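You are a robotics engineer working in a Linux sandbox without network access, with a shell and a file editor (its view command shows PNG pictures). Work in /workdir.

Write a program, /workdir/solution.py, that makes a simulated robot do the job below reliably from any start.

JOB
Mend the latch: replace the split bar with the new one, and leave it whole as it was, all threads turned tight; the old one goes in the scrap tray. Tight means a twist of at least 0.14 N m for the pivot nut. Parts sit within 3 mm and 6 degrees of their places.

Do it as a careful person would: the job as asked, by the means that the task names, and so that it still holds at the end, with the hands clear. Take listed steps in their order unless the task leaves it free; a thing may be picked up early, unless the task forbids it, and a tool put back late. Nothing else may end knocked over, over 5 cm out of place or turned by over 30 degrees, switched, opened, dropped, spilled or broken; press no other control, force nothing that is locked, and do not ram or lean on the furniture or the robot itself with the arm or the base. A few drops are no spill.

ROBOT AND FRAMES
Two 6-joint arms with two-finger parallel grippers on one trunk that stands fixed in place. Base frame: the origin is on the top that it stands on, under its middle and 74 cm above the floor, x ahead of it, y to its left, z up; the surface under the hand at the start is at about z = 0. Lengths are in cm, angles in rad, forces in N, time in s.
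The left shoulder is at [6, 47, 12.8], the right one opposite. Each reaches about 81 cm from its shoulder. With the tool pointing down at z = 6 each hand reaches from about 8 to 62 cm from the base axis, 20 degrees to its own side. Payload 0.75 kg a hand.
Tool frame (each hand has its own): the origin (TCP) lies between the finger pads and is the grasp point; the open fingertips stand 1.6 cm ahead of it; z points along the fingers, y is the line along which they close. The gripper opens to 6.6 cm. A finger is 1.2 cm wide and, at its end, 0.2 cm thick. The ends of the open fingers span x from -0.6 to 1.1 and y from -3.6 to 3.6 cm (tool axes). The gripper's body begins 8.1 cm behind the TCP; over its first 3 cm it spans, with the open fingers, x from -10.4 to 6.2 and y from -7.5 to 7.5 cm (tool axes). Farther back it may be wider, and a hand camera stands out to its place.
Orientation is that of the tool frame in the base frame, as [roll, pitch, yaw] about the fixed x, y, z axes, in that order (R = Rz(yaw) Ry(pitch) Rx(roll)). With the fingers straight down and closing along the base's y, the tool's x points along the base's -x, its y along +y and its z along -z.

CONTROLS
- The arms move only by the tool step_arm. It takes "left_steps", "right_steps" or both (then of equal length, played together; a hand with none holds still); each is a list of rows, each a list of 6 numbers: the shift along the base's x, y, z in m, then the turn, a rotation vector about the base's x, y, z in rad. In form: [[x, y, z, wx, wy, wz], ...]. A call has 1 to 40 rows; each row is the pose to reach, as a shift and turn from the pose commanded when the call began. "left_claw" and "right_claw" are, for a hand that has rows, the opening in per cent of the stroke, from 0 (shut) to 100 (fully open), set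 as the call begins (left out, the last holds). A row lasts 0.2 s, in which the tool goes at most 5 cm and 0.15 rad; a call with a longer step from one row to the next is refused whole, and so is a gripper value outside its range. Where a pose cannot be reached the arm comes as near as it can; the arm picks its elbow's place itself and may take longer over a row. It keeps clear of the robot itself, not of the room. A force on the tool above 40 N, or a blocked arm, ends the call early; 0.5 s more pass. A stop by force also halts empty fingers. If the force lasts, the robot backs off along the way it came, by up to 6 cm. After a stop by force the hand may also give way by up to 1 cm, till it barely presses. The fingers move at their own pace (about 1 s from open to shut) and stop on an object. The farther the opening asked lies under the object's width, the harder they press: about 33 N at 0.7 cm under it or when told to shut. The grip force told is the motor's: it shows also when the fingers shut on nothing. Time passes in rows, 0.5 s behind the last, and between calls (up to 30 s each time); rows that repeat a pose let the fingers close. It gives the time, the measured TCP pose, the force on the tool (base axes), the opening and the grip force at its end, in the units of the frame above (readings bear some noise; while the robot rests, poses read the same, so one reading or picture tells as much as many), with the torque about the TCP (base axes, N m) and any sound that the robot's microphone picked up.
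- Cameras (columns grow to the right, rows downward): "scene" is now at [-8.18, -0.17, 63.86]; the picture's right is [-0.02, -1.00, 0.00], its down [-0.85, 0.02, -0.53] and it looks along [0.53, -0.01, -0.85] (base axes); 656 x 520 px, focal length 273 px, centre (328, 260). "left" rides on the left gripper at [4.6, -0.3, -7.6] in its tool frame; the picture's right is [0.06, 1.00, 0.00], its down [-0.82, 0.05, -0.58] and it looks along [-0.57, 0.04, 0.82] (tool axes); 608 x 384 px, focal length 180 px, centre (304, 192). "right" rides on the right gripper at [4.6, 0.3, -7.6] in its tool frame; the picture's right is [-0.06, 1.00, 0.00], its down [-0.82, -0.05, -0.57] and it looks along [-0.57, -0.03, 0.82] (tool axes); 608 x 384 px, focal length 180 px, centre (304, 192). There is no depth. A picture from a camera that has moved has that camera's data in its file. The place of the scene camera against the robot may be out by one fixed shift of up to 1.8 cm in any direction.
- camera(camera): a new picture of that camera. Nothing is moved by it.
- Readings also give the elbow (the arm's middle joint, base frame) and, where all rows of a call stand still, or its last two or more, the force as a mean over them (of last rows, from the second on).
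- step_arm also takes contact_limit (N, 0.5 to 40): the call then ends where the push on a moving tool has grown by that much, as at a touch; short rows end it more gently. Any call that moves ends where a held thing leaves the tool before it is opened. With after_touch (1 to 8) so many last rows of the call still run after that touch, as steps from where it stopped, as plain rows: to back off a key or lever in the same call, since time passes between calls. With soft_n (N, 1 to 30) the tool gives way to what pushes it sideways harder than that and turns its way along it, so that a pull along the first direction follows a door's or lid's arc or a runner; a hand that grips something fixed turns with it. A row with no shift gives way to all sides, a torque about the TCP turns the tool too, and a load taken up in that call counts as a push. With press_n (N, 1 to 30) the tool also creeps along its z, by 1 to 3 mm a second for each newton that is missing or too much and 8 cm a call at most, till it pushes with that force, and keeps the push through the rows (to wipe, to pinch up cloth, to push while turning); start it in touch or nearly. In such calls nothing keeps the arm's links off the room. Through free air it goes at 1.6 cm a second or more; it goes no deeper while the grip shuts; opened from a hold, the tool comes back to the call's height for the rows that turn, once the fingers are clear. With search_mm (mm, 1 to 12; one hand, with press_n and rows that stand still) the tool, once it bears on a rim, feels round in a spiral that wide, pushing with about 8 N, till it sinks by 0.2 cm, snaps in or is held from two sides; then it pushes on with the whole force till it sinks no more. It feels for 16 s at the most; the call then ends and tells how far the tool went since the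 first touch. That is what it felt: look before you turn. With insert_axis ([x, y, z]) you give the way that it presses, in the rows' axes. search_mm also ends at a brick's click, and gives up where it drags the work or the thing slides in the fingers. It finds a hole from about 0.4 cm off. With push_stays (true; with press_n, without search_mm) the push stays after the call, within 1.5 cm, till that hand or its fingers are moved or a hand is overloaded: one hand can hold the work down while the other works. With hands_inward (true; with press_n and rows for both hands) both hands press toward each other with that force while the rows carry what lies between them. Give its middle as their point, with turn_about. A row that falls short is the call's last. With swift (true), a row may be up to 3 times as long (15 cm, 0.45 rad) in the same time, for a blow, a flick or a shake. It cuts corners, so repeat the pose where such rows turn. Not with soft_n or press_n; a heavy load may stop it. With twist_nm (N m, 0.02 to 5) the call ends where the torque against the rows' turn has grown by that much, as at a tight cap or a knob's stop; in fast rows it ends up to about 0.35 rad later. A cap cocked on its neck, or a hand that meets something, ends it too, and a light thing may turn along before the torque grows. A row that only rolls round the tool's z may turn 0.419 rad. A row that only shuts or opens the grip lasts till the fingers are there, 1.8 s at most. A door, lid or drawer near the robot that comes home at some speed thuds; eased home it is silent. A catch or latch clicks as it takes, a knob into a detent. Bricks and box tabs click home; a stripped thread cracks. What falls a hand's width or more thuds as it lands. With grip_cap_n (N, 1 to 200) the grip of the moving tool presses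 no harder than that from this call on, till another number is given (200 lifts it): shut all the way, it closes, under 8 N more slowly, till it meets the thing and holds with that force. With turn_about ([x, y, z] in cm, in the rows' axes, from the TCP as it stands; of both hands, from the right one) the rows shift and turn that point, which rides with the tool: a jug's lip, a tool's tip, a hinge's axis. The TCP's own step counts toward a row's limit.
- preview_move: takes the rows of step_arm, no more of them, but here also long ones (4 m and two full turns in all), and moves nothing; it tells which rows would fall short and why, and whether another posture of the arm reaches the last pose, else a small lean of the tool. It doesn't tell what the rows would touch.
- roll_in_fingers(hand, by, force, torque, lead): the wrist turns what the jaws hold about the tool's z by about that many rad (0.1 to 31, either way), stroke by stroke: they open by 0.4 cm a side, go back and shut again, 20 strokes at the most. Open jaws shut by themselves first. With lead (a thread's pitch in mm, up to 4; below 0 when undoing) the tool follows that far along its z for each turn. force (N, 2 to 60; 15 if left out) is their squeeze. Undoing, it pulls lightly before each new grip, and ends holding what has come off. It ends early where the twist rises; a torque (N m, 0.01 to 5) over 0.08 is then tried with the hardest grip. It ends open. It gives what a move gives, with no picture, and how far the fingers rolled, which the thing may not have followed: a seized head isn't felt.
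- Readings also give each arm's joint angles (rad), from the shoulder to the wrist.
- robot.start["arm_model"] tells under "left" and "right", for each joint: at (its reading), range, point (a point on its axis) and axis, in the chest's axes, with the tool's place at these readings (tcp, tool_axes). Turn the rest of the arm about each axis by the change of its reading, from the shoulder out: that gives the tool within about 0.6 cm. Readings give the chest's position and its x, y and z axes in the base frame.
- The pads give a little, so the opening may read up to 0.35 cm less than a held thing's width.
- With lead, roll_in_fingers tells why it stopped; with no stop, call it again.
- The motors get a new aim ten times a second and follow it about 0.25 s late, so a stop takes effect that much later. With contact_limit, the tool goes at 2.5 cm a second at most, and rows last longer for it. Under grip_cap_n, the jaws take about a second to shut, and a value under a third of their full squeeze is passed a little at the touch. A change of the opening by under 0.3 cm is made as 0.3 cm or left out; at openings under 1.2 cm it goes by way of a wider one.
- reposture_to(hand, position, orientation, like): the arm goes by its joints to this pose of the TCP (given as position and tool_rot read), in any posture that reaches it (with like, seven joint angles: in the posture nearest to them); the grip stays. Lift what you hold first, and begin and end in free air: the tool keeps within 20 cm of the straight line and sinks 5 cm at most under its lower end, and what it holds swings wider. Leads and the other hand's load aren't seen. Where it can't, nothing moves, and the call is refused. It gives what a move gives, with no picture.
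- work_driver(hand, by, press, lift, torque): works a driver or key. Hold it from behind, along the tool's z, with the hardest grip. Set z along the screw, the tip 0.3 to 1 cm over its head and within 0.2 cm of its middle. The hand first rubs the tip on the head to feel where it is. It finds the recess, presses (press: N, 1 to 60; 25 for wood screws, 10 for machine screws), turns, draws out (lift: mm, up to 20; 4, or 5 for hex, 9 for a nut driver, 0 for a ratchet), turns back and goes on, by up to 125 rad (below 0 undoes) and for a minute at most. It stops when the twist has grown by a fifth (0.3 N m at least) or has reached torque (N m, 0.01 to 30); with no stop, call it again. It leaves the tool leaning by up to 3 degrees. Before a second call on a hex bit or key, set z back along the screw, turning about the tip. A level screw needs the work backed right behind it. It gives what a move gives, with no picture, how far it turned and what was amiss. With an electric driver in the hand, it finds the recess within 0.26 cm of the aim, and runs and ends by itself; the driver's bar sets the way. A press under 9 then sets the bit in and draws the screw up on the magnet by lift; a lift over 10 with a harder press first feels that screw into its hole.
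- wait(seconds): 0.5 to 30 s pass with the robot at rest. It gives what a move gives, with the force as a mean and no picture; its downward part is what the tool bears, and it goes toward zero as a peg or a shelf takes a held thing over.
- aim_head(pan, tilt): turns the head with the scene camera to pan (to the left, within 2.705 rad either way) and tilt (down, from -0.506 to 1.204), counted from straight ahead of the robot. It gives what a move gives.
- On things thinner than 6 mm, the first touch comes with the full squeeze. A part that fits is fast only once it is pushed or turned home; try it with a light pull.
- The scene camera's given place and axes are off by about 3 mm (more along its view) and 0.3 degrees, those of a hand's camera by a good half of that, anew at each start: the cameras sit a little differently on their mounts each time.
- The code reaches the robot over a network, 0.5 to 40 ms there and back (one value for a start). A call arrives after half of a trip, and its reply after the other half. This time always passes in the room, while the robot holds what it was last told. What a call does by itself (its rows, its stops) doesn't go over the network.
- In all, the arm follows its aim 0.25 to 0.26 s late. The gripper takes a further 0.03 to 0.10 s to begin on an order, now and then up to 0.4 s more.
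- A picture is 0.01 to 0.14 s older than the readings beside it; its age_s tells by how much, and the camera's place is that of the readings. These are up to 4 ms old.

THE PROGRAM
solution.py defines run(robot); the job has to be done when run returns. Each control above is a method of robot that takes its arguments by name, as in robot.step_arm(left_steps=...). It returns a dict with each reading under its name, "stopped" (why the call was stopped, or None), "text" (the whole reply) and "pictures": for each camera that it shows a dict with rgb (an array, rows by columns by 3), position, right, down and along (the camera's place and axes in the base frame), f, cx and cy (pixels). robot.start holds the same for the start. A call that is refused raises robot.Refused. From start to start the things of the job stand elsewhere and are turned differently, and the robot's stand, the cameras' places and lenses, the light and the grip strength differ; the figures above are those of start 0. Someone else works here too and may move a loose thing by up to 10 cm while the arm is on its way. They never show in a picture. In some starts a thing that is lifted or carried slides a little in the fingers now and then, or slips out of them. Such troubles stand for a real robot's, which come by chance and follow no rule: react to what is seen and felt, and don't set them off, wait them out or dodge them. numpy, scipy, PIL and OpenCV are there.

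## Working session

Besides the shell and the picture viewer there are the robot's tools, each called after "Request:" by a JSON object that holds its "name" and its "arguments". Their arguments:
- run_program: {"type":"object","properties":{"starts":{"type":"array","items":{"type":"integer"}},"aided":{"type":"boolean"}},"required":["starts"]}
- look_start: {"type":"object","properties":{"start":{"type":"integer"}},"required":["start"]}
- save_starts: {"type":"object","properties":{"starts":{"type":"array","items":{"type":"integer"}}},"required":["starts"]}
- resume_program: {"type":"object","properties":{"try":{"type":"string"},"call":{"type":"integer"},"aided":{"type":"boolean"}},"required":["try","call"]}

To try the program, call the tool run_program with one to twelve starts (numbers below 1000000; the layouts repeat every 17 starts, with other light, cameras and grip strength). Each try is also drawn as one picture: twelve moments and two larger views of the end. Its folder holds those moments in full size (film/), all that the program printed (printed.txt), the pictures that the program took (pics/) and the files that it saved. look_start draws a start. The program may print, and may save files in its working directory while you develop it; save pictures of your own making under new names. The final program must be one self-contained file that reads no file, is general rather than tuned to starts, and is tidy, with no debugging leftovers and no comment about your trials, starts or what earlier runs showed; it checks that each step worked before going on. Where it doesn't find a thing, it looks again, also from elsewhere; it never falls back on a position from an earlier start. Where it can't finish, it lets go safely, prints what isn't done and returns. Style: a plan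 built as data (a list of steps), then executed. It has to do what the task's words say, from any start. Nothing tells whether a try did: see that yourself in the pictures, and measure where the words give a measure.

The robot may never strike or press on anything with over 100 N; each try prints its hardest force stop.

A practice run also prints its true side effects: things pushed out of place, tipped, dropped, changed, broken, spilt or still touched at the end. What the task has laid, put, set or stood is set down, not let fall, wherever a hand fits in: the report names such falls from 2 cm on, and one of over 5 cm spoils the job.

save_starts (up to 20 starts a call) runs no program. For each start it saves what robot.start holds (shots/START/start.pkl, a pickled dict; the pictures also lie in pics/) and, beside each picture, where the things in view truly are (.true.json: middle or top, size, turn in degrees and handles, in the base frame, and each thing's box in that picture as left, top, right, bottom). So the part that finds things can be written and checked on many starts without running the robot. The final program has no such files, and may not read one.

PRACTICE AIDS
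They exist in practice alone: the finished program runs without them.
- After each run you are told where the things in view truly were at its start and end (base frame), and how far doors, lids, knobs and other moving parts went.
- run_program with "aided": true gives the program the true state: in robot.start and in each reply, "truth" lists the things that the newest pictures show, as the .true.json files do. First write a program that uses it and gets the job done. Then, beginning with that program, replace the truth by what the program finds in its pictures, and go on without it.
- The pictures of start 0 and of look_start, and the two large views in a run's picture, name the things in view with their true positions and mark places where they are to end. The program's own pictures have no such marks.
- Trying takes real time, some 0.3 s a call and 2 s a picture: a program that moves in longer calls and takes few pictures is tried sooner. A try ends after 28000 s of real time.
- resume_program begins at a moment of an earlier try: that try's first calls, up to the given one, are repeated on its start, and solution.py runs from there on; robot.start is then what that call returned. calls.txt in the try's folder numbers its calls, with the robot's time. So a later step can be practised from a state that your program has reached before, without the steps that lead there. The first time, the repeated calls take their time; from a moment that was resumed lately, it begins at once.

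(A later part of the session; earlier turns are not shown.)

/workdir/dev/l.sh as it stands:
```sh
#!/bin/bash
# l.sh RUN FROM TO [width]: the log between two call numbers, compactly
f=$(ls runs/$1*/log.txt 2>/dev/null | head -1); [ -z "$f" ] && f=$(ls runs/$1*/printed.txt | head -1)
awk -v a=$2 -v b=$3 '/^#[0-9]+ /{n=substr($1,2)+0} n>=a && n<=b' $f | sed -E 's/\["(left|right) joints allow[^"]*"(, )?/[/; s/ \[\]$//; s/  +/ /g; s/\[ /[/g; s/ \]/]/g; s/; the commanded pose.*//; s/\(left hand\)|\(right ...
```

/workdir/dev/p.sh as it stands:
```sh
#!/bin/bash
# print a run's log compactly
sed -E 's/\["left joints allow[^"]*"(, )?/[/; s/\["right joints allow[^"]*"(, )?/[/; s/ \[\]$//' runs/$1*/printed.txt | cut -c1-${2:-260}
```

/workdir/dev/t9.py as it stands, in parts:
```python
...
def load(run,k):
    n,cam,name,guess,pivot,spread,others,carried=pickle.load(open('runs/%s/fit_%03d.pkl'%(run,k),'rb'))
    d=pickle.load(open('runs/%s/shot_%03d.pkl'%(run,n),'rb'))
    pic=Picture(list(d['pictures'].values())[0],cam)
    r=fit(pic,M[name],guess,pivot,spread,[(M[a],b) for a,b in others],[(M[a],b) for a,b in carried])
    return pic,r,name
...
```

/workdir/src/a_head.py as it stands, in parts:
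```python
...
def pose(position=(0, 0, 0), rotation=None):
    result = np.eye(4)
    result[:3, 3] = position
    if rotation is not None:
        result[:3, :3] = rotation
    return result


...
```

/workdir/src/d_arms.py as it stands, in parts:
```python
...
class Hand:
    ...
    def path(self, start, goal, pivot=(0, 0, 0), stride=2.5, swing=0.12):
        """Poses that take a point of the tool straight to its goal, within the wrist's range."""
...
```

```bash
cd /workdir && cat > dev/l.py <<'E'
#!/usr/bin/env python3
"""l.py RUN FROM TO [things,comma] [width]: the log between two call numbers, compactly"""
import sys, re, glob, os
run, a, b = sys.argv[1], int(sys.argv[2]), int(sys.argv[3])
only = sys.argv[4].split(',') if len(sys.argv) > 4 else None
width = int(sys.argv[5]) if len(sys.argv) > 5 else 190
d = sorted(glob.glob('/workdir/runs/' + run) or glob.glob('/workdir/runs/' + run + '*'))[0]
f = d + '/log.txt' if os.path.exists(d + '/log.txt') else d + '/printed.txt'
n = 0
for l in open(f):
    m = re.match(r'#(\d+) ', l)
    if m: n = int(m.group(1))
    if not a <= n <= b or l.startswith('==='): continue
    l = re.sub(r'\s+', ' ', l.strip()).replace('[ ', '[').replace(' ]', ']').replace(', ', ',')
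    l = re.sub(r'; the commanded pose.*| change .*|\((left|right) hand\)| \[\]$', '', l)
    l = re.sub(r'(\d\.\d\d)\d{4,}', r'\1', l); l = re.sub(r"'(left|right)_claw'", 'claw', l); l = l.replace('-0. ', '0 ').replace('0. ', '0 ')
    if ' camera ' in l and only:
        l = re.sub(r' (new bar|staple|nut|split bar|tray)\[[^]]*\] y\S+ t\S+', lambda m: m.group(0) if m.group(1) in only else '', l)
    if l.startswith('fit'):
        if only and 'board' not in only and ' board ' in l:
            if float(re.search(r'sup (\S+)', l).group(1)) > 0.78: continue
        l = '   ' + l
    elif not os.environ.get('T'): l = re.sub(r' T \[[^]]*\]', '', l)
    print(l[:width])
E
chmod +x dev/l.py; rm dev/l.sh dev/p.sh; dev/l.py 023_start4 192 212 staple; echo; dev/l.py 023_start8 176 225 "staple,new bar"
```

```text
#192 camera left staple[32.2,5.1,6.5] y-180.0 t1
   fit91 staple sup 0.90 ext 82 at [31.73 4.62 5.07] yaw -89.7 tilt 0.7
#193 l t278 15x[6.51 -2.44 -0.62 -0.03 0.07 1.58] p [38.15,1.65,8.83] r [-3.134,0.019,3.114] F [-7.8,11.1,-2.4] w 2.28
#194 camera left staple[38.2,2.1,7.0] y-90.0 t1
   fit93 staple sup 0.78 ext 86 at [37.8 1.69 5.68] yaw 0.3 tilt 1.1
   fit94 staple sup 0.79 ext 87 at [37.8 1.69 5.68] yaw 0.3 tilt 1.1
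#195 l t279 2x[0.12 -0.09 -0.56 -0.02 0 -0.] p [38.51,1.32,8.17] r [-3.112,0.024,3.121] F [3.1,-6.0,1.2] w 2.28
#196 camera left staple[38.6,1.7,6.4] y-90.0 t1
   fit97 staple sup 0.84 ext 92 at [38.19 1.32 4.99] yaw 0.7 tilt 0.6
   fit98 staple sup 0.83 ext 93 at [38.19 1.32 4.98] yaw 0.7 tilt 0.7
#197 l t282 9x[-0.7 0.06 -2.32 0.02 0.02 -0.01] p [38.17,1.63,6.47] r [-3.122,0.012,3.11] F [-2.6,4.0,1.8] w 2.28
#198 l t285 9x[0.05 -0.07 0.58 -0.01 0 0.] p [38.22,1.59,7.02] r [-3.113,0.012,3.11] F [-0.3,0.3,2.0] w 2.28
#199 l t286 2x[0 0 -0.25 0 0 0.] p [38.22,1.55,6.82] r [-3.112,0.014,3.112] F [1.4,-1.6,2.8] w 2.28
#200 l t287 2x[0 0 -0.25 0 0 0.] p [38.21,1.57,6.45] r [-3.114,0.012,3.112] F [2.1,-3.2,2.8] w 2.28
#201 l t288 2x[0 0 -0.25 0 0 0.] p [38.22,1.53,6.34] r [-3.112,0.014,3.112] F [0.9,-0.1,4.2] w 2.28
#202 l t289 2x[0 0 -0.25 0 0 0.] p [38.21,1.58,5.83] r [-3.116,0.014,3.112] F [4.1,-3.5,2.6] w 2.28
#203 l t290 2x[0 0 -0.25 0 0 0.] p [38.2,1.53,5.77] r [-3.114,0.016,3.112] F [1.8,-1.4,2.6] w 2.28
#204 l t290 2x[0 0 -0.25 0 0 0.] p [38.23,1.53,5.58] r [-3.114,0.014,3.112] F [1.1,-0.7,2.4] w 2.28
#205 l t291 2x[0 0 -0.25 0 0 0.] p [38.22,1.53,5.46] r [-3.114,0.016,3.112] F [1.8,-0.8,4.8] w 2.28
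#206 l t292 2x[0 0 -0.25 0 0 0.] p [38.23,1.53,5.45] r [-3.114,0.016,3.114] F [1.7,-2.7,9.4] w 2.28
#207 camera left staple[38.3,2.0,3.7] y-90.0 t0
   fit99 board sup 0.76 ext 131 at [37.23 17.53 -0.01] yaw 0.1 tilt 0.1
   fit100 board sup 0.76 ext 131 at [37.22 17.53 -0.01] yaw 0.1 tilt 0.1
   fit101 staple sup 0.80 ext 99 at [37.92 1.55 2.32] yaw 0.2 tilt 1.1
   fit102 staple sup 0.80 ext 99 at [37.95 1.56 2.33] yaw 0.2 tilt 1.8
#208 l t297 15x[0 0 0 0 0 0.] {'press_n': 24,'insert_axis': [0,0,-1]} p [38.2,1.54,5.35] r [-3.096,0.03,3.114] F [-2.8,3.8,26.0] w 2.28 ['heard: snap']
#209 l t299 1x[0 0 0 0 0 0.] {claw: 59.09} p [38.29,1.46,5.46] r [-3.091,0.033,3.115] F [4.9,-5.1,1.0] w 3.88 ['heard: pop']
#210 l t300 4x[0.11 -0.15 5.43 -0.01 -0.01 0.] p [37.98,1.68,7.49] r [-3.122,0.009,3.114] F [-6.3,9.1,-2.1] w 3.88
#211 camera left staple[38.3,2.0,3.7] y-90.0 t0
   fit104 staple sup 0.86 ext 90 at [37.94 1.54 2.22] yaw 0.2 tilt 0.1
@@@ step 5 press the staple back on OK calls 211 real 265 s
#212 l t305 16x[-0.34 9.27 1.04 0.05 -0.04 -1.54] {claw: 65.15} p [37.67,10.46,9.21] r [-3.14,0.011,1.58] F [2.8,-3.4,2.1] w 4.29

#176 camera left new bar[38.1,-8.9,4.2] y-88.0 t0 staple[32.2,-10.0,3.6] y0.0 t0
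   fit76 new bar sup 0.89 ext 90 at [37.34 -8.24 2.22] yaw 1.9 tilt 0.1
@@@ step 4 set the new bar on the stud OK calls 176 real 212 s
#177 l t260 17x[-12.85 33.55 15.55 0.18 0.14 1.52] p [25.1,35.79,27.41] r [-3.107,-0.066,-3.11] F [2.5,-3.3,3.3] w 4.35
#178 r t264 17x[7.35 26.77 -14.25 -0.11 0 1.58] {claw: 59.09} p [32.7,-9.96,10.7] r [-3.107,-0.021,-1.459] F [-4.6,-5.8,-0.8] w 3.92
#179 camera right new bar[38.1,-8.9,4.2] y-88.0 t0 staple[32.2,-10.0,3.6] y0.0 t0
   fit78 staple sup 0.98 ext 80 at [31.47 -9.32 2.3] yaw 90.0 tilt 0.0
#180 r t266 2x[-0.99 0.49 -2.85 0.01 0 -0.02] p [31.96,-9.14,8.37] r [-3.091,0.0,-1.463] F [1.3,0.7,2.3] w 3.92
#181 r t267 2x[0.25 0.56 1.4 0.03 -0.02 -0.01] p [32.02,-8.95,8.6] r [-3.084,0.004,-1.475] F [-0.4,-3.0,-2.2] w 3.92
#182 camera right new bar[38.1,-8.9,4.2] y-88.0 t0 staple[32.2,-10.0,3.6] y0.0 t0
   fit80 staple sup 0.93 ext 115 at [31.48 -9.32 2.32] yaw 90.1 tilt 0.1
#183 r t270 3x[-0.09 -0.76 -4.58 -0.02 0.02 0.] {'contact_limit': 20} p [31.77,-9.12,5.14] r [-3.093,0.002,-1.472] F [1.2,1.4,2.4] w 3.92
#184 r t271 2x[0.49 0.5 0.64 0.02 -0.02 0.] p [31.94,-8.99,5.27] r [-3.087,0.005,-1.461] F [-5.1,-5.6,-0.6] w 3.92
#185 r t272 1x[0 0 0 0 0 0.] {claw: 0.0} p [32.03,-8.88,5.27] r [-3.082,0.01,-1.461] F [-2.1,-0.8,-0.2] w 2.29
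#186 r t274 7x[-0.06 0 3.9 0.01 0 0.01] p [31.97,-9.03,8.07] r [-3.093,-0.004,-1.463] F [-0.4,1.0,-3.5] w 2.29
#187 camera right new bar[38.1,-8.9,4.2] y-88.0 t0 staple[32.2,-10.1,6.4] y0.0 t1
   fit82 staple sup 0.93 ext 94 at [31.44 -9.46 5.01] yaw 90.4 tilt 1.0
#188 r t278 15x[6.31 -3.37 -0.42 0.1 0.04 -1.59] p [38.15,-12.18,8.74] r [-3.133,0.06,-3.032] F [-4.5,-6.1,-0.1] w 2.29
#189 camera right new bar[39.0,-8.9,4.2] y-84.0 t0 staple[37.9,-12.9,7.0] y-89.0 t0
   fit84 staple sup 0.75 ext 84 at [37.25 -12.13 5.63] yaw 0.8 tilt 0.0
   fit85 staple sup 0.75 ext 84 at [37.25 -12.12 5.63] yaw 0.8 tilt 0.1
#190 r t279 2x[0.19 -0.37 -1.36 -0.01 0.01 -0.02] p [38.54,-12.18,7.8] r [-3.136,0.063,-3.054] F [0.8,1.4,2.0] w 2.29
#191 camera right new bar[39.0,-8.9,4.2] y-84.0 t0 staple[38.4,-12.9,6.1] y-91.0 t0
   fit87 staple sup 0.77 ext 86 at [37.68 -12.11 4.75] yaw -0.5 tilt 0.5
   fit88 staple sup 0.77 ext 88 at [37.67 -12.1 4.75] yaw -0.5 tilt 0.7
#192 r t282 9x[0.02 -0.19 -0.84 0 0.01 -0.] p [38.6,-12.41,6.93] r [-3.133,0.056,-3.054] F [1.0,0.8,2.0] w 2.29
#193 r t283 2x[0 0 -0.25 0 0 0.] p [38.57,-12.44,6.73] r [-3.135,0.056,-3.054] F [0.6,1.5,2.7] w 2.29
#194 r t284 2x[0 0 -0.25 0 0 0.] p [38.57,-12.47,6.68] r [-3.135,0.056,-3.054] F [0.4,2.0,8.0] w 2.29
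#195 r t285 2x[0 0 -0.25 0 0 0.] p [38.54,-12.43,6.6] r [-3.137,0.056,-3.056] F [-1.0,1.3,9.8] w 2.29
#196 camera right new bar[39.0,-8.9,4.2] y-84.0 t0 staple[38.4,-13.1,4.9] y-91.0 t1
   fit90 staple sup 0.78 ext 104 at [37.68 -12.35 3.65] yaw -0.5 tilt 1.7
   fit91 staple sup 0.76 ext 82 at [37.71 -12.35 3.63] yaw -0.5 tilt 2.4
#197 r t288 8x[-0.05 0.05 0 0 0 -0.] p [38.54,-12.34,6.55] r [3.138,0.05,-3.068] F [-1.7,-0.7,7.1] w 2.29
#198 camera right new bar[39.0,-8.9,4.2] y-84.0 t0 staple[38.3,-13.0,4.9] y-92.0 t2
   fit93 staple sup 0.78 ext 83 at [37.72 -12.24 3.61] yaw -1.4 tilt 2.9
   fit94 staple sup 0.78 ext 83 at [37.74 -12.25 3.59] yaw -1.4 tilt 3.3
#199 r t291 8x[-0.07 -0.04 0 0 0 -0.] p [38.46,-12.46,6.53] r [-3.138,0.049,-3.07] F [-0.9,0.0,6.6] w 2.29
#200 camera right new bar[39.1,-8.9,4.2] y-84.0 t0 staple[38.3,-13.1,4.9] y-92.0 t3
   fit96 staple sup 0.77 ext 83 at [37.65 -12.36 3.6] yaw -1.3 tilt 3.5
   fit97 staple sup 0.77 ext 83 at [37.67 -12.37 3.58] yaw -1.3 tilt 3.8
#201 r t294 8x[-0.04 0.09 0 0 0 -0.] p [38.47,-12.36,6.52] r [3.136,0.045,-3.072] F [-4.2,-2.5,5.0] w 2.29
#202 camera right new bar[39.1,-8.9,4.2] y-84.0 t0 staple[38.3,-13.0,4.8] y-92.0 t3
   fit99 staple sup 0.79 ext 85 at [37.69 -12.23 3.59] yaw -1.5 tilt 3.9
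   fit100 staple sup 0.80 ext 86 at [37.7 -12.24 3.58] yaw -1.5 tilt 4.1
#203 r t296 8x[-0.08 -0.07 0 0 0 -0.] p [38.39,-12.49,6.44] r [-3.136,0.042,-3.073] F [-0.6,0.8,7.1] w 2.29
#204 camera right new bar[39.1,-8.9,4.2] y-84.0 t0 staple[38.2,-13.2,4.8] y-92.0 t3
   fit102 staple sup 0.76 ext 84 at [37.64 -12.42 3.57] yaw -2.1 tilt 4.7
   fit103 staple sup 0.77 ext 85 at [37.65 -12.43 3.55] yaw -2.1 tilt 5.0
#205 r t299 8x[-0.01 0.12 0 0.01 0 -0.] p [38.39,-12.42,6.38] r [3.135,0.04,-3.074] F [-4.7,-3.3,3.8] w 2.29
#206 r t300 2x[0 0 -0.25 0 0 0.] p [38.39,-12.42,6.37] r [3.136,0.04,-3.074] F [-4.1,-1.7,8.9] w 2.29
#207 camera right new bar[39.1,-8.9,4.2] y-84.0 t0 staple[38.2,-13.1,4.8] y-91.0 t4
   fit105 staple sup 0.79 ext 85 at [37.66 -12.29 3.53] yaw -1.1 tilt 5.5
   fit106 staple sup 0.79 ext 85 at [37.67 -12.3 3.51] yaw -1.0 tilt 5.8
#208 r t303 8x[-0.13 0 -0.01 0 0.01 -0.] p [38.29,-12.48,6.28] r [-3.139,0.035,-3.077] F [-1.5,-0.4,6.3] w 2.29
#209 camera right new bar[39.1,-8.9,4.2] y-84.0 t0 staple[38.2,-13.1,4.7] y-92.0 t7
   fit108 staple sup 0.81 ext 88 at [37.61 -12.39 3.46] yaw -1.9 tilt 6.9
   fit109 staple sup 0.80 ext 89 at [37.65 -12.41 3.42] yaw -1.9 tilt 8.1
#210 r t306 8x[0.01 0.14 0 0.01 0 -0.] p [38.29,-12.39,6.17] r [3.131,0.039,-3.079] F [-5.0,-4.4,5.3] w 2.29
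Mishap: the staple does not go on
#211 r t307 5x[0.31 0.34 3.67 0.02 -0.02 -0.] p [38.41,-12.28,7.96] r [3.138,0.037,-3.079] F [-0.4,-1.0,-4.4] w 2.29
#212 camera right new bar[39.1,-8.9,4.2] y-84.0 t0 staple[38.2,-12.9,6.4] y-92.0 t7
   fit111 staple sup 0.82 ext 87 at [37.71 -12.17 5.08] yaw -1.4 tilt 7.1
   fit112 staple sup 0.82 ext 89 at [37.72 -12.18 5.08] yaw -1.3 tilt 7.2
#213 r t312 11x[-17.73 0.35 0.29 -0.06 0.12 0.39] p [21.25,-11.7,9.31] r [-3.131,-0.077,-2.697] F [1.6,5.1,-0.5] w 2.29
#214 camera right new bar[39.1,-8.9,4.2] y-84.0 t0 staple[21.0,-12.7,8.0] y-70.0 t2
   fit114 staple sup 0.92 ext 98 at [20.25 -11.7 6.46] yaw 20.6 tilt 1.0
#215 r t313 3x[-0.26 -0.34 -3.77 -0.02 0.01 -0.01] p [21.02,-12.17,6.36] r [-3.126,-0.084,-2.702] F [1.0,1.1,2.3] w 2.29
#216 r t314 2x[0.14 0.4 -0.4 0 0 -0.01] p [20.94,-12.15,5.57] r [-3.117,-0.096,-2.71] F [-1.4,-5.6,-0.1] w 2.29
#217 r t317 9x[-0.07 -0.23 -4.04 0 0 0.01] {'contact_limit': 8} p [20.96,-12.12,2.7] r [-3.115,-0.098,-2.707] F [-1.0,-4.4,-1.1] w 2.29 ["stopped in row 9 : the force on the tool changed by 
#218 r t318 1x[0 0 0 0 0 0.] {claw: 59.09} p [20.95,-12.13,2.74] r [-3.114,-0.099,-2.707] F [-2.6,-4.6,0.8] w 3.89
#219 r t319 4x[0.14 0.25 5.59 0.02 -0.01 -0.] p [21.08,-11.85,7.53] r [-3.114,-0.099,-2.71] F [-1.1,0.2,-2.9] w 3.89
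#220 camera right new bar[39.1,-8.9,4.2] y-84.0 t0 staple[20.8,-13.1,1.4] y-70.0 t0
   fit115 board sup 0.73 ext 68 at [36.79 4.1 0.05] yaw 0.1 tilt 1.7
   fit116 board sup 0.73 ext 67 at [36.77 4.1 0.07] yaw 0.2 tilt 1.8
   fit117 staple sup 0.97 ext 95 at [20.05 -12.31 0.02] yaw 19.5 tilt 0.1
#221 r t321 5x[-0.6 -0.38 0.66 0.07 -0.11 0.01] {claw: 59.09} p [20.84,-11.82,9.41] r [3.128,0.056,-2.702] F [1.3,0.5,1.4] w 3.89
#222 camera right new bar[39.1,-8.9,4.2] y-84.0 t0 staple[20.8,-13.1,1.4] y-70.0 t0
   fit118 board sup 0.78 ext 59 at [37.01 3.84 0.14] yaw 0.2 tilt 0.4
   fit120 staple sup 0.96 ext 102 at [19.99 -12.28 0.12] yaw 19.3 tilt 0.1
#223 r t323 3x[-0.25 -0.32 -2.64 -0.01 -0.01 0.] p [20.64,-12.18,6.79] r [-3.14,0.058,-2.697] F [0.6,0.0,2.0] w 3.89
#224 camera right new bar[39.1,-8.9,4.2] y-84.0 t0 staple[20.8,-13.1,1.4] y-70.0 t0
   fit121 board sup 0.64 ext 51 at [36.88 3.79 -0.] yaw 0.1 tilt 0.1
   fit122 board sup 0.64 ext 51 at [36.8 3.79 0.06] yaw 0.2 tilt 0.3
   fit123 staple sup 0.86 ext 108 at [19.99 -12.26 0.22] yaw 19.4 tilt 0.7
#225 r t326 3x[0.29 -0.05 -3.42 -0.01 0.01 -0.] {'contact_limit': 20} p [20.56,-12.16,3.37] r [-3.136,0.049,-2.695] F [-0.5,1.2,2.9] w 3.89
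```

```bash
cd /workdir && dev/l.py 023_start10 188 198 staple;  echo; dev/l.py 023_start9 221 238 staple | grep -v "fit"; echo; dev/l.py 023_start6 183 200 "staple,new bar"
```

```text
#188 r t272 2x[0 0 -0.25 0 0 0.] p [37.89,-13.01,5.22] r [3.127,0.014,3.119] F [-2.5,-1.1,8.5] w 2.28
#189 camera right staple[38.3,-13.0,3.7] y-91.0 t2
   fit77 board sup 0.77 ext 162 at [37.75 2.49 -0.06] yaw -0.3 tilt 0.3
   fit78 board sup 0.77 ext 162 at [37.75 2.49 -0.06] yaw -0.3 tilt 0.3
   fit79 staple sup 0.81 ext 89 at [38.21 -13.46 2.29] yaw -0.4 tilt 0.4
   fit80 staple sup 0.80 ext 89 at [38.23 -13.48 2.28] yaw -0.4 tilt 0.6
#190 r t276 15x[0 0 0 0 0 0.] {'press_n': 24,'insert_axis': [0,0,-1]} p [37.9,-13.01,5.2] r [3.121,0.021,3.119] F [-5.3,-4.4,26.5] w 2.28
#191 r t280 15x[0 0 0 0 0 0.] {'press_n': 30,'insert_axis': [0,0,-1]} p [37.91,-13.01,5.2] r [3.119,0.023,3.121] F [-5.3,-6.7,32.0] w 2.28
#192 r t281 5x[0 0 0 0 0 0.] {'press_n': 4,'insert_axis': [0,0,1]} p [37.85,-13.03,5.29] r [3.129,0.014,3.121] F [-1.5,-0.6,-4.6] w 2.28
#193 r t283 5x[0 0 0 0 0 0.] {'press_n': 4,'insert_axis': [0,0,1]} p [37.85,-13.03,5.43] r [3.131,0.012,3.121] F [0.6,1.1,-6.5] w 2.28
#194 r t284 5x[0 0 0 0 0 0.] {'press_n': 4,'insert_axis': [0,0,1]} p [37.85,-13.02,5.56] r [3.135,0.009,3.121] F [0.9,1.8,-7.2] w 2.28
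#195 r t286 1x[0 0 0 0 0 0.] {claw: 59.09} p [37.85,-13.01,5.56] r [3.135,0.009,3.121] F [-0.8,0.5,-0.2] w 3.88
#196 r t287 4x[0.05 0.05 6.03 0.02 -0.02 -0.] p [37.76,-13.22,10.87] r [-3.133,0.002,3.117] F [-0.7,0.1,-3.8] w 3.88
#197 camera right staple[38.3,-13.0,3.7] y-90.0 t0
   fit82 staple sup 0.88 ext 73 at [38.26 -13.48 2.2] yaw -0.3 tilt 0.0
@@@ step 5 press the staple back on OK calls 197 real 252 s
#198 r t292 16x[-0.15 9.26 -2.13 0.02 0.03 -1.51] {claw: 65.15} p [38.12,-4.04,10.29] r [3.128,0.016,1.597] F [-0.7,-1.0,3.0] w 4.28

#221 l t334 2x[0 0 -0.25 0 0 0.] p [38.05,2.25,5.49] r [-3.081,-0.031,-3.084] F [-0.8,1.9,4.8] w 2.3
#222 camera left staple[38.3,2.0,3.7] y-90.0 t1
#223 l t339 15x[0 0 0 0 0 0.] {'press_n': 24,'insert_axis': [0,0,-1]} p [38.06,2.22,5.4] r [-3.067,-0.021,-3.082] F [-6.4,9.0,25.6] w 2.3
#224 l t342 15x[0 0 0 0 0 0.] {'press_n': 30,'insert_axis': [0,0,-1]} p [38.07,2.22,5.37] r [-3.065,-0.02,-3.082] F [-5.4,6.9,33.0] w 2.3 ['heard: snap']
#225 l t343 1x[0 0 0 0 0 0.] {claw: 59.09} p [38.05,1.49,5.45] r [-3.038,-0.004,-3.089] F [-4.7,3.0,27.2] w 3.93
#226 l t344 4x[0.16 -0.12 5.43 -0.01 -0.01 0.01] p [37.87,2.34,6.53] r [-3.096,-0.039,-3.087] F [-2.9,4.3,-1.5] w 3.91
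Mishap: the fingers did not come clear of the staple
#227 l t346 3x[-0.01 0.09 4.48 0 0 -0.] p [37.95,2.21,10.72] r [-3.1,-0.042,-3.089] F [-2.3,3.0,-2.8] w 3.91
#228 l t347 4x[0.12 -0.23 1.03 -0.02 -0.1 -0.] {claw: 59.09} p [38.51,2.1,11.61] r [-3.07,0.059,-3.086] F [6.5,-10.0,1.3] w 3.91
#229 camera left staple[38.3,2.0,3.6] y-90.0 t0
#230 l t348 3x[-0.53 -0.14 -2.49 0 0.01 -0.02] p [37.97,2.04,9.04] r [-3.07,0.052,-3.094] F [7.2,-10.2,-0.1] w 3.91
#231 camera left staple[38.3,2.0,3.6] y-90.0 t0
#232 l t352 3x[-0.08 0.11 -4.69 0.02 0.01 0.01] {'contact_limit': 20} p [37.86,2.06,6.01] r [-3.067,0.054,-3.095] F [0.9,-0.1,1.9] w 3.91
#233 l t352 2x[0.49 0.13 -0.25 0 0 0.01] p [37.8,2.14,5.36] r [-3.077,0.047,-3.095] F [-4.5,7.4,-0.4] w 3.91
#234 l t353 2x[0.26 -0.11 0.28 0 -0.01 0.] p [38.18,1.9,5.53] r [-3.072,0.056,-3.093] F [1.0,-1.8,1.5] w 3.91
#235 l t354 1x[0 0 0 0 0 0.] {claw: 0.0} p [38.36,2.3,5.48] r [-3.08,0.049,-3.086] F [-2.8,5.6,1.7] w 2.3
#236 l t356 7x[0.17 -0.24 4.18 -0.02 -0.01 -0.] p [38.51,2.02,8.15] r [-3.081,0.051,-3.086] F [1.2,0.9,-2.8] w 2.3 ['heard: pop']
#237 camera left staple[38.5,1.8,6.2] y-90.0 t0
#238 l t358 2x[0.49 -0.18 0.02 0.01 0.11 -0.01] p [38.95,1.68,9.83] r [-3.077,-0.04,-3.091] F [-8.0,10.8,-2.9] w 2.3

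#183 camera right new bar[39.1,-13.9,4.2] y-83.0 t0 staple[38.3,-18.1,6.8] y-90.0 t1
   fit89 staple sup 0.79 ext 81 at [38.68 -17.88 5.46] yaw 0.0 tilt 0.8
   fit90 staple sup 0.79 ext 81 at [38.68 -17.88 5.46] yaw 0.0 tilt 0.8
#184 camera right new bar[39.1,-13.9,4.2] y-83.0 t0 staple[38.3,-18.1,6.8] y-90.0 t1
   fit92 staple sup 0.78 ext 81 at [38.69 -17.88 5.47] yaw -0.1 tilt 0.8
   fit93 staple sup 0.78 ext 81 at [38.69 -17.88 5.47] yaw -0.1 tilt 0.8
#185 r t273 9x[-0.2 -0.13 -2.04 0.01 0.01 0.01] p [38.2,-17.93,7.16] r [3.124,-0.019,3.132] F [0.1,0.8,1.3] w 2.27
#186 r t276 9x[-0.03 -0.17 0.09 0 0 0.] p [37.99,-18.13,7.07] r [3.124,-0.026,3.134] F [-1.9,-1.7,0.3] w 2.27
#187 r t278 9x[0.18 0.03 0.18 0 -0.01 0.] p [38.33,-18.0,7.39] r [3.112,-0.012,3.138] F [0.2,0.7,2.1] w 2.27
#188 r t280 9x[-0.16 -0.1 -0.14 -0.01 0.01 -0.] p [38.17,-18.18,7.35] r [3.119,-0.021,3.129] F [-1.8,-1.7,2.8] w 2.27
#189 r t281 2x[0 0 -0.25 0 0 0.] p [38.18,-18.18,7.34] r [3.119,-0.021,3.129] F [-3.1,-1.4,5.6] w 2.27
#190 r t282 2x[0 0 -0.25 0 0 0.] p [38.2,-18.16,7.3] r [3.117,-0.019,3.131] F [-2.4,-0.2,8.5] w 2.27
#191 camera right new bar[39.1,-13.9,4.2] y-83.0 t0 staple[38.3,-18.1,5.0] y-91.0 t1
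   fit95 staple sup 0.76 ext 77 at [38.63 -17.9 3.65] yaw -0.2 tilt 0.7
   fit96 staple sup 0.77 ext 77 at [38.63 -17.91 3.64] yaw -0.2 tilt 0.8
#192 r t285 8x[0.05 0.05 0 0 0 -0.] p [38.54,-17.87,7.22] r [3.099,-0.002,3.133] F [0.7,2.6,5.9] w 2.27
#193 camera right new bar[39.1,-13.9,4.2] y-83.0 t0 staple[38.7,-17.8,4.9] y-90.0 t1
   fit98 staple sup 0.73 ext 74 at [39.19 -17.54 3.47] yaw -0.2 tilt 1.3
   fit99 staple sup 0.79 ext 99 at [39.2 -17.56 3.4] yaw -0.2 tilt 3.3
#194 r t287 8x[-0.07 -0.04 0 0 0 -0.] p [38.06,-18.2,7.15] r [3.117,-0.026,3.129] F [-4.0,-2.0,5.8] w 2.27
#195 camera right new bar[39.1,-13.9,4.2] y-83.0 t0 staple[38.2,-18.1,4.9] y-91.0 t2
   fit101 staple sup 0.83 ext 107 at [38.55 -17.97 3.54] yaw -0.2 tilt 1.7
   fit102 staple sup 0.81 ext 85 at [38.57 -17.96 3.53] yaw -0.2 tilt 2.3
#196 r t290 8x[0.07 0.07 0 0 0 -0.] p [38.32,-17.91,7.13] r [3.103,-0.01,3.133] F [-4.0,-1.5,6.8] w 2.27
#197 camera right new bar[39.1,-13.9,4.2] y-83.0 t0 staple[38.4,-17.8,4.9] y-90.0 t1
   fit104 staple sup 0.80 ext 105 at [38.88 -17.61 3.47] yaw -0.1 tilt 2.7
   fit105 staple sup 0.81 ext 105 at [38.88 -17.61 3.46] yaw -0.1 tilt 2.6
#198 r t293 8x[-0.07 -0.08 0 0 0 0.] p [38.2,-18.17,7.09] r [3.117,-0.021,3.134] F [-2.2,-1.0,7.1] w 2.27
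#199 r t294 2x[0 0 -0.25 0 0 0.] p [38.19,-18.16,7.04] r [3.115,-0.021,3.133] F [-1.9,-1.3,12.5] w 2.27
#200 camera right new bar[39.1,-13.9,4.2] y-83.0 t0 staple[38.3,-18.1,4.9] y-90.0 t2
   fit107 staple sup 0.82 ext 87 at [38.76 -17.9 3.47] yaw -0.1 tilt 2.8
   fit108 staple sup 0.82 ext 86 at [38.77 -17.9 3.47] yaw -0.1 tilt 3.0
```

```bash
cd /workdir && dev/l.py 023_start4 229 236 nut;  echo; dev/l.py 023_start8 129 140 "new bar"; echo; dev/l.py 023_start7 141 197 "new bar" | grep -E "camera|Mish|fit.* new|8x" | cut -c1-120
```

```text
#229 camera left nut[32.8,13.5,3.5] y11.0 t0
   fit114 new bar sup 0.95 ext 99 at [37.14 5.69 2.31] yaw 0.2 tilt 0.9
@@@ step 6 close the latch OK calls 229 real 284 s
#230 l t323 8x[-4.15 10.37 0.88 0 0.03 0.57] {claw: 71.21} p [32.99,20.05,10.91] r [3.14,0.028,2.061] F [2.7,-2.2,1.2] w 4.71
#231 camera left nut[32.8,13.5,3.5] y11.0 t0
   fit116 nut sup 0.04 ext 2 at [32.71 20.12 2.2] yaw 30.0 tilt 0.0
   fit117 nut sup 0.08 ext 2 at [35.05 19.17 2.85] yaw 30.0 tilt 0.6
   fit118 nut sup 0.00 ext 0 at [33.8 -26. 0.] yaw 30.0 tilt 0.0
   fit119 nut sup 0.00 ext 0 at [33.33 -19.81 2.] yaw 30.0 tilt 0.0
   fit120 nut sup 0.00 ext 0 at [32.9 -23.3 0.] yaw 30.0 tilt 0.0
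   fit121 nut sup 0.06 ext 1 at [59.49 -48.01 -0.03] yaw 60.0 tilt 0.0
Mishap: the nut is not where it was
#232 l t326 6x[3.65 -3.66 9.26 -0.01 0 0.26] {claw: 100.0} p [36.58,16.7,19.77] r [-3.134,0.03,2.325] F [-6.8,5.4,-2.9] w 6.61
#233 camera left nut[32.8,13.5,3.5] y11.0 t0
   fit123 nut sup 0.98 ext 7 at [32.29 12.21 -0.03] yaw 0.0 tilt 0.1
   fit124 nut sup 1.00 ext 20 at [32.35 12.99 2.11] yaw 0.0 tilt 0.2
#234 l t329 8x[-4.3 -3.5 -9.92 0 0.02 0.52] {claw: 71.21} p [32.56,13.09,10.45] r [-3.124,0.026,2.852] F [1.1,-0.9,3.0] w 4.71
#235 camera left nut[32.8,13.5,3.5] y11.0 t0
   fit126 nut sup 0.82 ext 26 at [32.37 13.01 2.13] yaw 30.0 tilt 0.2
   fit127 nut sup 0.84 ext 26 at [32.34 13.01 2.23] yaw 30.1 tilt 0.6
#236 l t331 3x[0.11 0.1 -2.78 0 0.01 0.] p [32.45,13.11,7.65] r [-3.122,0.025,2.852] F [0.6,-1.7,2.2] w 4.71

#129 camera right new bar[19.8,-2.2,2.0] y-67.0 t0
   fit44 board sup 0.74 ext 112 at [36.7 3.85 0.33] yaw 0.3 tilt 0.8
   fit45 board sup 0.75 ext 113 at [36.55 3.87 0.41] yaw 0.6 tilt 1.1
   fit46 old bar sup 0.98 ext 114 at [36.01 -36.89 0.61] yaw 88.7 tilt 0.2
@@@ step 3 lay the split bar in the scrap tray OK calls 129 real 158 s
#130 r t200 8x[-7.25 0.75 17.39 0.02 -0.01 0.02] p [25.38,-36.39,24.99] r [-3.133,0.054,-3.025] F [0.5,-0.9,-3.7] w 4.32
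#131 l t203 13x[-9.26 -27.32 -18.98 -0.06 -0.04 -1.17] {claw: 65.15} p [15.36,8.6,7.64] r [-3.056,-0.021,2.035] F [0.4,-0.4,3.0] w 4.29
#132 camera left new bar[12.9,-1.1,2.0] y-72.0 t0
   fit48 new bar sup 0.13 ext 20 at [16.46 -1.56 0.03] yaw 29.5 tilt 0.0
   fit49 new bar sup 0.52 ext 91 at [14.74 -2.29 0.48] yaw 20.3 tilt 0.6
   fit50 new bar sup 0.88 ext 127 at [14.03 -0.4 0.47] yaw 20.2 tilt 5.3
   fit51 new bar sup 0.77 ext 114 at [14.01 -0.42 0.25] yaw -159.9 tilt 1.2
Mishap: the new bar has moved
#133 l t206 3x[0.12 -0.22 4.31 -0.02 -0.01 0.01] p [15.28,8.81,10.57] r [-3.058,-0.04,2.033] F [-0.9,-0.1,-4.0] w 4.29
#134 l t208 5x[-4.23 1.31 -2.88 0.01 0.11 -0.04] {claw: 65.15} p [11.38,9.7,9.05] r [-2.96,-0.063,1.998] F [0.2,-0.9,2.5] w 4.29
#135 camera left new bar[12.7,-1.1,2.0] y-72.0 t0
   fit53 new bar sup 0.84 ext 102 at [11.83 -0.1 0.68] yaw 18.1 tilt 5.4
   fit54 new bar sup 0.85 ext 103 at [11.82 -0.08 0.66] yaw 18.1 tilt 5.8
#136 l t209 3x[-1.79 0.39 -2.48 0 0 -0.04] p [9.56,10.05,6.57] r [-2.96,-0.061,1.96] F [0.4,-1.6,3.0] w 4.29
#137 camera left new bar[12.7,-1.1,2.0] y-72.0 t0
   fit56 new bar sup 0.89 ext 109 at [11.9 -0.13 0.42] yaw 18.7 tilt 5.2
#138 l t212 3x[0.24 0.09 -3.86 -0.01 0 0.01] {'contact_limit': 20} p [9.52,10.2,2.73] r [-2.958,-0.052,1.962] F [-0.8,-1.8,3.3] w 4.29
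#139 l t213 1x[0 0 0 0 0 0.] {claw: 0.0} p [9.53,10.21,2.72] r [-2.958,-0.052,1.962] F [0.1,-1.0,6.7] w 2.78
#140 l t216 12x[0.07 -0.16 7.2 -0.02 -0.01 0.] p [9.39,10.65,8.61] r [-2.955,-0.073,1.953] F [-0.3,0.6,-4.7] w 2.75

#141 camera right new bar[21.7,11.0,2.0] y92.0 t0
#144 camera left new bar[21.7,11.0,2.0] y92.0 t0
   fit65 new bar sup 0.96 ext 111 at [20.67 11.83 0.16] yaw -177.5 tilt 0.1
#147 camera left new bar[21.7,11.0,2.0] y92.0 t0
   fit68 new bar sup 0.97 ext 112 at [20.67 11.89 0.17] yaw -177.6 tilt 0.1
#151 camera left new bar[21.5,11.3,8.9] y92.0 t0
   fit71 new bar sup 0.95 ext 106 at [20.47 12.05 6.82] yaw -177.5 tilt 0.2
#153 camera left new bar[20.9,11.6,9.2] y-110.0 t1
   fit74 new bar sup 0.97 ext 108 at [19.94 12.22 7.11] yaw -20.3 tilt 1.0
#159 camera left new bar[20.6,11.7,2.0] y-111.0 t0
   fit77 new bar sup 0.93 ext 107 at [19.46 11.91 0.11] yaw -20.2 tilt 0.1
#160 l t251 28x[3.77 10.14 3.82 -0.03 -0.09 -2.9] {claw: 65.15} p [23.67,20.44,11.35] r [-3.119,0.007,1.496] F [1.5,-4.3
#162 camera left new bar[20.6,11.7,2.0] y-111.0 t0
   fit80 new bar sup 0.93 ext 105 at [19.47 12.24 0.09] yaw -20.4 tilt 0.3
#165 camera left new bar[20.6,11.7,2.0] y-111.0 t0
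   fit83 new bar sup 0.93 ext 113 at [19.48 12.25 0.02] yaw -20.3 tilt 0.3
#169 camera left new bar[20.4,12.0,8.6] y-110.0 t1
   fit86 new bar sup 0.96 ext 114 at [19.33 12.56 6.5] yaw -20.0 tilt 0.9
#171 camera left new bar[38.8,6.0,8.3] y-84.0 t1
   fit88 new bar sup 0.94 ext 110 at [37.84 6.59 6.2] yaw 6.3 tilt 1.3
#172 camera left new bar[38.9,6.0,8.3] y-84.0 t1
   fit90 new bar sup 0.94 ext 111 at [37.85 6.58 6.21] yaw 6.3 tilt 1.2
#183 camera left new bar[38.7,6.0,5.6] y-85.0 t0
   fit92 new bar sup 0.94 ext 109 at [37.7 6.55 3.54] yaw 5.6 tilt 0.2
#184 l t283 8x[0.06 0.03 0 0 0 -0.] p [37.71,16.5,4.69] r [-3.135,0.002,1.705] F [1.2,1.2,1.2] w 2.72
#190 camera left new bar[38.6,6.0,4.2] y-85.0 t1
   fit94 new bar sup 0.94 ext 110 at [37.62 6.53 2.22] yaw 4.9 tilt 0.4
#192 camera left new bar[38.6,6.0,4.2] y-85.0 t0
   fit96 new bar sup 0.94 ext 111 at [37.62 6.54 2.22] yaw 4.9 tilt 0.3
#194 camera left new bar[38.0,6.0,4.3] y-88.0 t0
   fit98 new bar sup 0.93 ext 107 at [36.95 6.58 2.25] yaw 1.7 tilt 0.3
#197 camera left new bar[38.0,6.0,4.2] y-89.0 t0
   fit100 new bar sup 0.91 ext 98 at [36.93 6.6 2.33] yaw 1.7 tilt 0.3
```

```bash
cd /workdir && ls runs/023_start4 | grep -vE "^(fit|shot|state)_"; du -sh runs; df -h . | tail -1; head -c 600 runs/023_start4/calls.txt; python3 - <<'E'
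import pickle
d=pickle.load(open('/workdir/runs/023_start4/shot_231.pkl','rb'))
for t in d['truth']: print(t)
print([k for k in d]); print(d['text'][:1500])
E
```

```text
calls.txt
film
film.png
pics
printed.txt
solution.py
1.7G	runs
/dev/vda        252G  3.2G   79G   4% /
1 2.2 s step_arm
2 4.7 s step_arm
3 5.8 s aim_head
4 5.8 s camera
5 9.6 s aim_head
6 9.6 s camera
7 12.7 s aim_head
8 12.7 s camera
9 17.7 s step_arm
10 17.8 s camera
11 19.1 s step_arm
12 19.1 s camera
13 21.6 s step_arm
14 22.7 s step_arm
15 24.8 s step_arm
16 26.1 s step_arm
17 27.1 s step_arm
18 30.4 s step_arm
19 31.3 s step_arm
20 32.3 s step_arm
21 33.2 s step_arm
22 34.3 s step_arm
23 37.6 s step_arm
24 38.6 s step_arm
25 39.5 s step_arm
26 42.9 s step_arm
27 43.8 s step_arm
28 44.7 s step_arm
29 45.6 s step_arm
30 46.6 s step_arm
31 50.0 s step_arm
32 51.1 s step_arm
33 52.1 s step_ar{'name': 'new bar', 'centre': [37.7, 6.0, 4.2], 'size': [27.0, 2.8, 4.0], 'yaw': -90.0, 'tilt': 0, 'foot_top_z': [2.2, 6.2]}
{'name': 'latch staple', 'centre': [38.3, 2.0, 3.7], 'size': [2.4, 8.4, 2.7], 'yaw': -90.0, 'tilt': 0, 'foot_top_z': [2.3, 5.0]}
{'name': 'latch keeper', 'centre': [35.0, -6.6, 3.6], 'size': [2.4, 6.3, 2.7], 'yaw': -90.0, 'tilt': 0, 'foot_top_z': [2.2, 4.9]}
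{'name': 'pivot nut', 'centre': [32.8, 13.5, 3.5], 'size': [3.6, 3.6, 2.5], 'yaw': 11.0, 'tilt': 0, 'foot_top_z': [2.2, 4.7]}
{'name': 'split bar', 'centre': [36.6, -22.1, 2.4], 'size': [27.0, 2.8, 4.0], 'yaw': 180.0, 'tilt': 0, 'foot_top_z': [0.4, 4.4]}
{'name': 'latch scrap', 'top': [36.7, -22.0, 0.4], 'size': [9.4, 29.4], 'yaw': -90.0}
{'name': 'latch leaflet', 'centre': [57.7, 20.0, 13.3], 'size': [42.0, 19.3, 26.5], 'yaw': -86.0, 'tilt': 0, 'foot_top_z': [0.0, 26.5]}
{'name': 'front shoe', 'centre': [24.4, 47.1, 2.5], 'size': [5.8, 8.1, 3.3], 'yaw': -90.0, 'tilt': 0, 'foot_top_z': [0.8, 4.1]}
{'name': 'scrap tray', 'centre': [36.7, -22.0, 1.5], 'size': [10.0, 30.0, 3.0], 'yaw': -90.0, 'tilt': 0, 'foot_top_z': [0.0, 3.0]}
{'name': 'shoe spring', 'centre': [22.5, 52.9, 1.4], 'size': [1.4, 1.4, 1.7], 'yaw': -90.0, 'tilt': 0, 'foot_top_z': [0.6, 2.3]}
['stopped', 'text', 't', 'left_position', 'left_tool_rot', 'left_wrist_force', 'left_ft_torque', 'left_width', 'left_gripper_force', 'left_joint angles', 'left_elbow', 'right_position', 'right_tool_rot', 'right_wrist_force', 'right_ft_torque', 'right_width', 'right_gripper_force', 'right_joint angles', 'right_elbow', 'chest position', 'chest axes', 'head pan, tilt', 'truth', 'pictures', 'arm_model', "left joints allow a turn about the tool's z of", "right joints allow a turn about the tool's z of", 'taken', 'left_mean force', 'right_mean force', 'stopped in row 9 (left hand)', 'heard', 'stopped in row 10 (left hand)', 'stopped in row 10 (right hand)']
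taken
```

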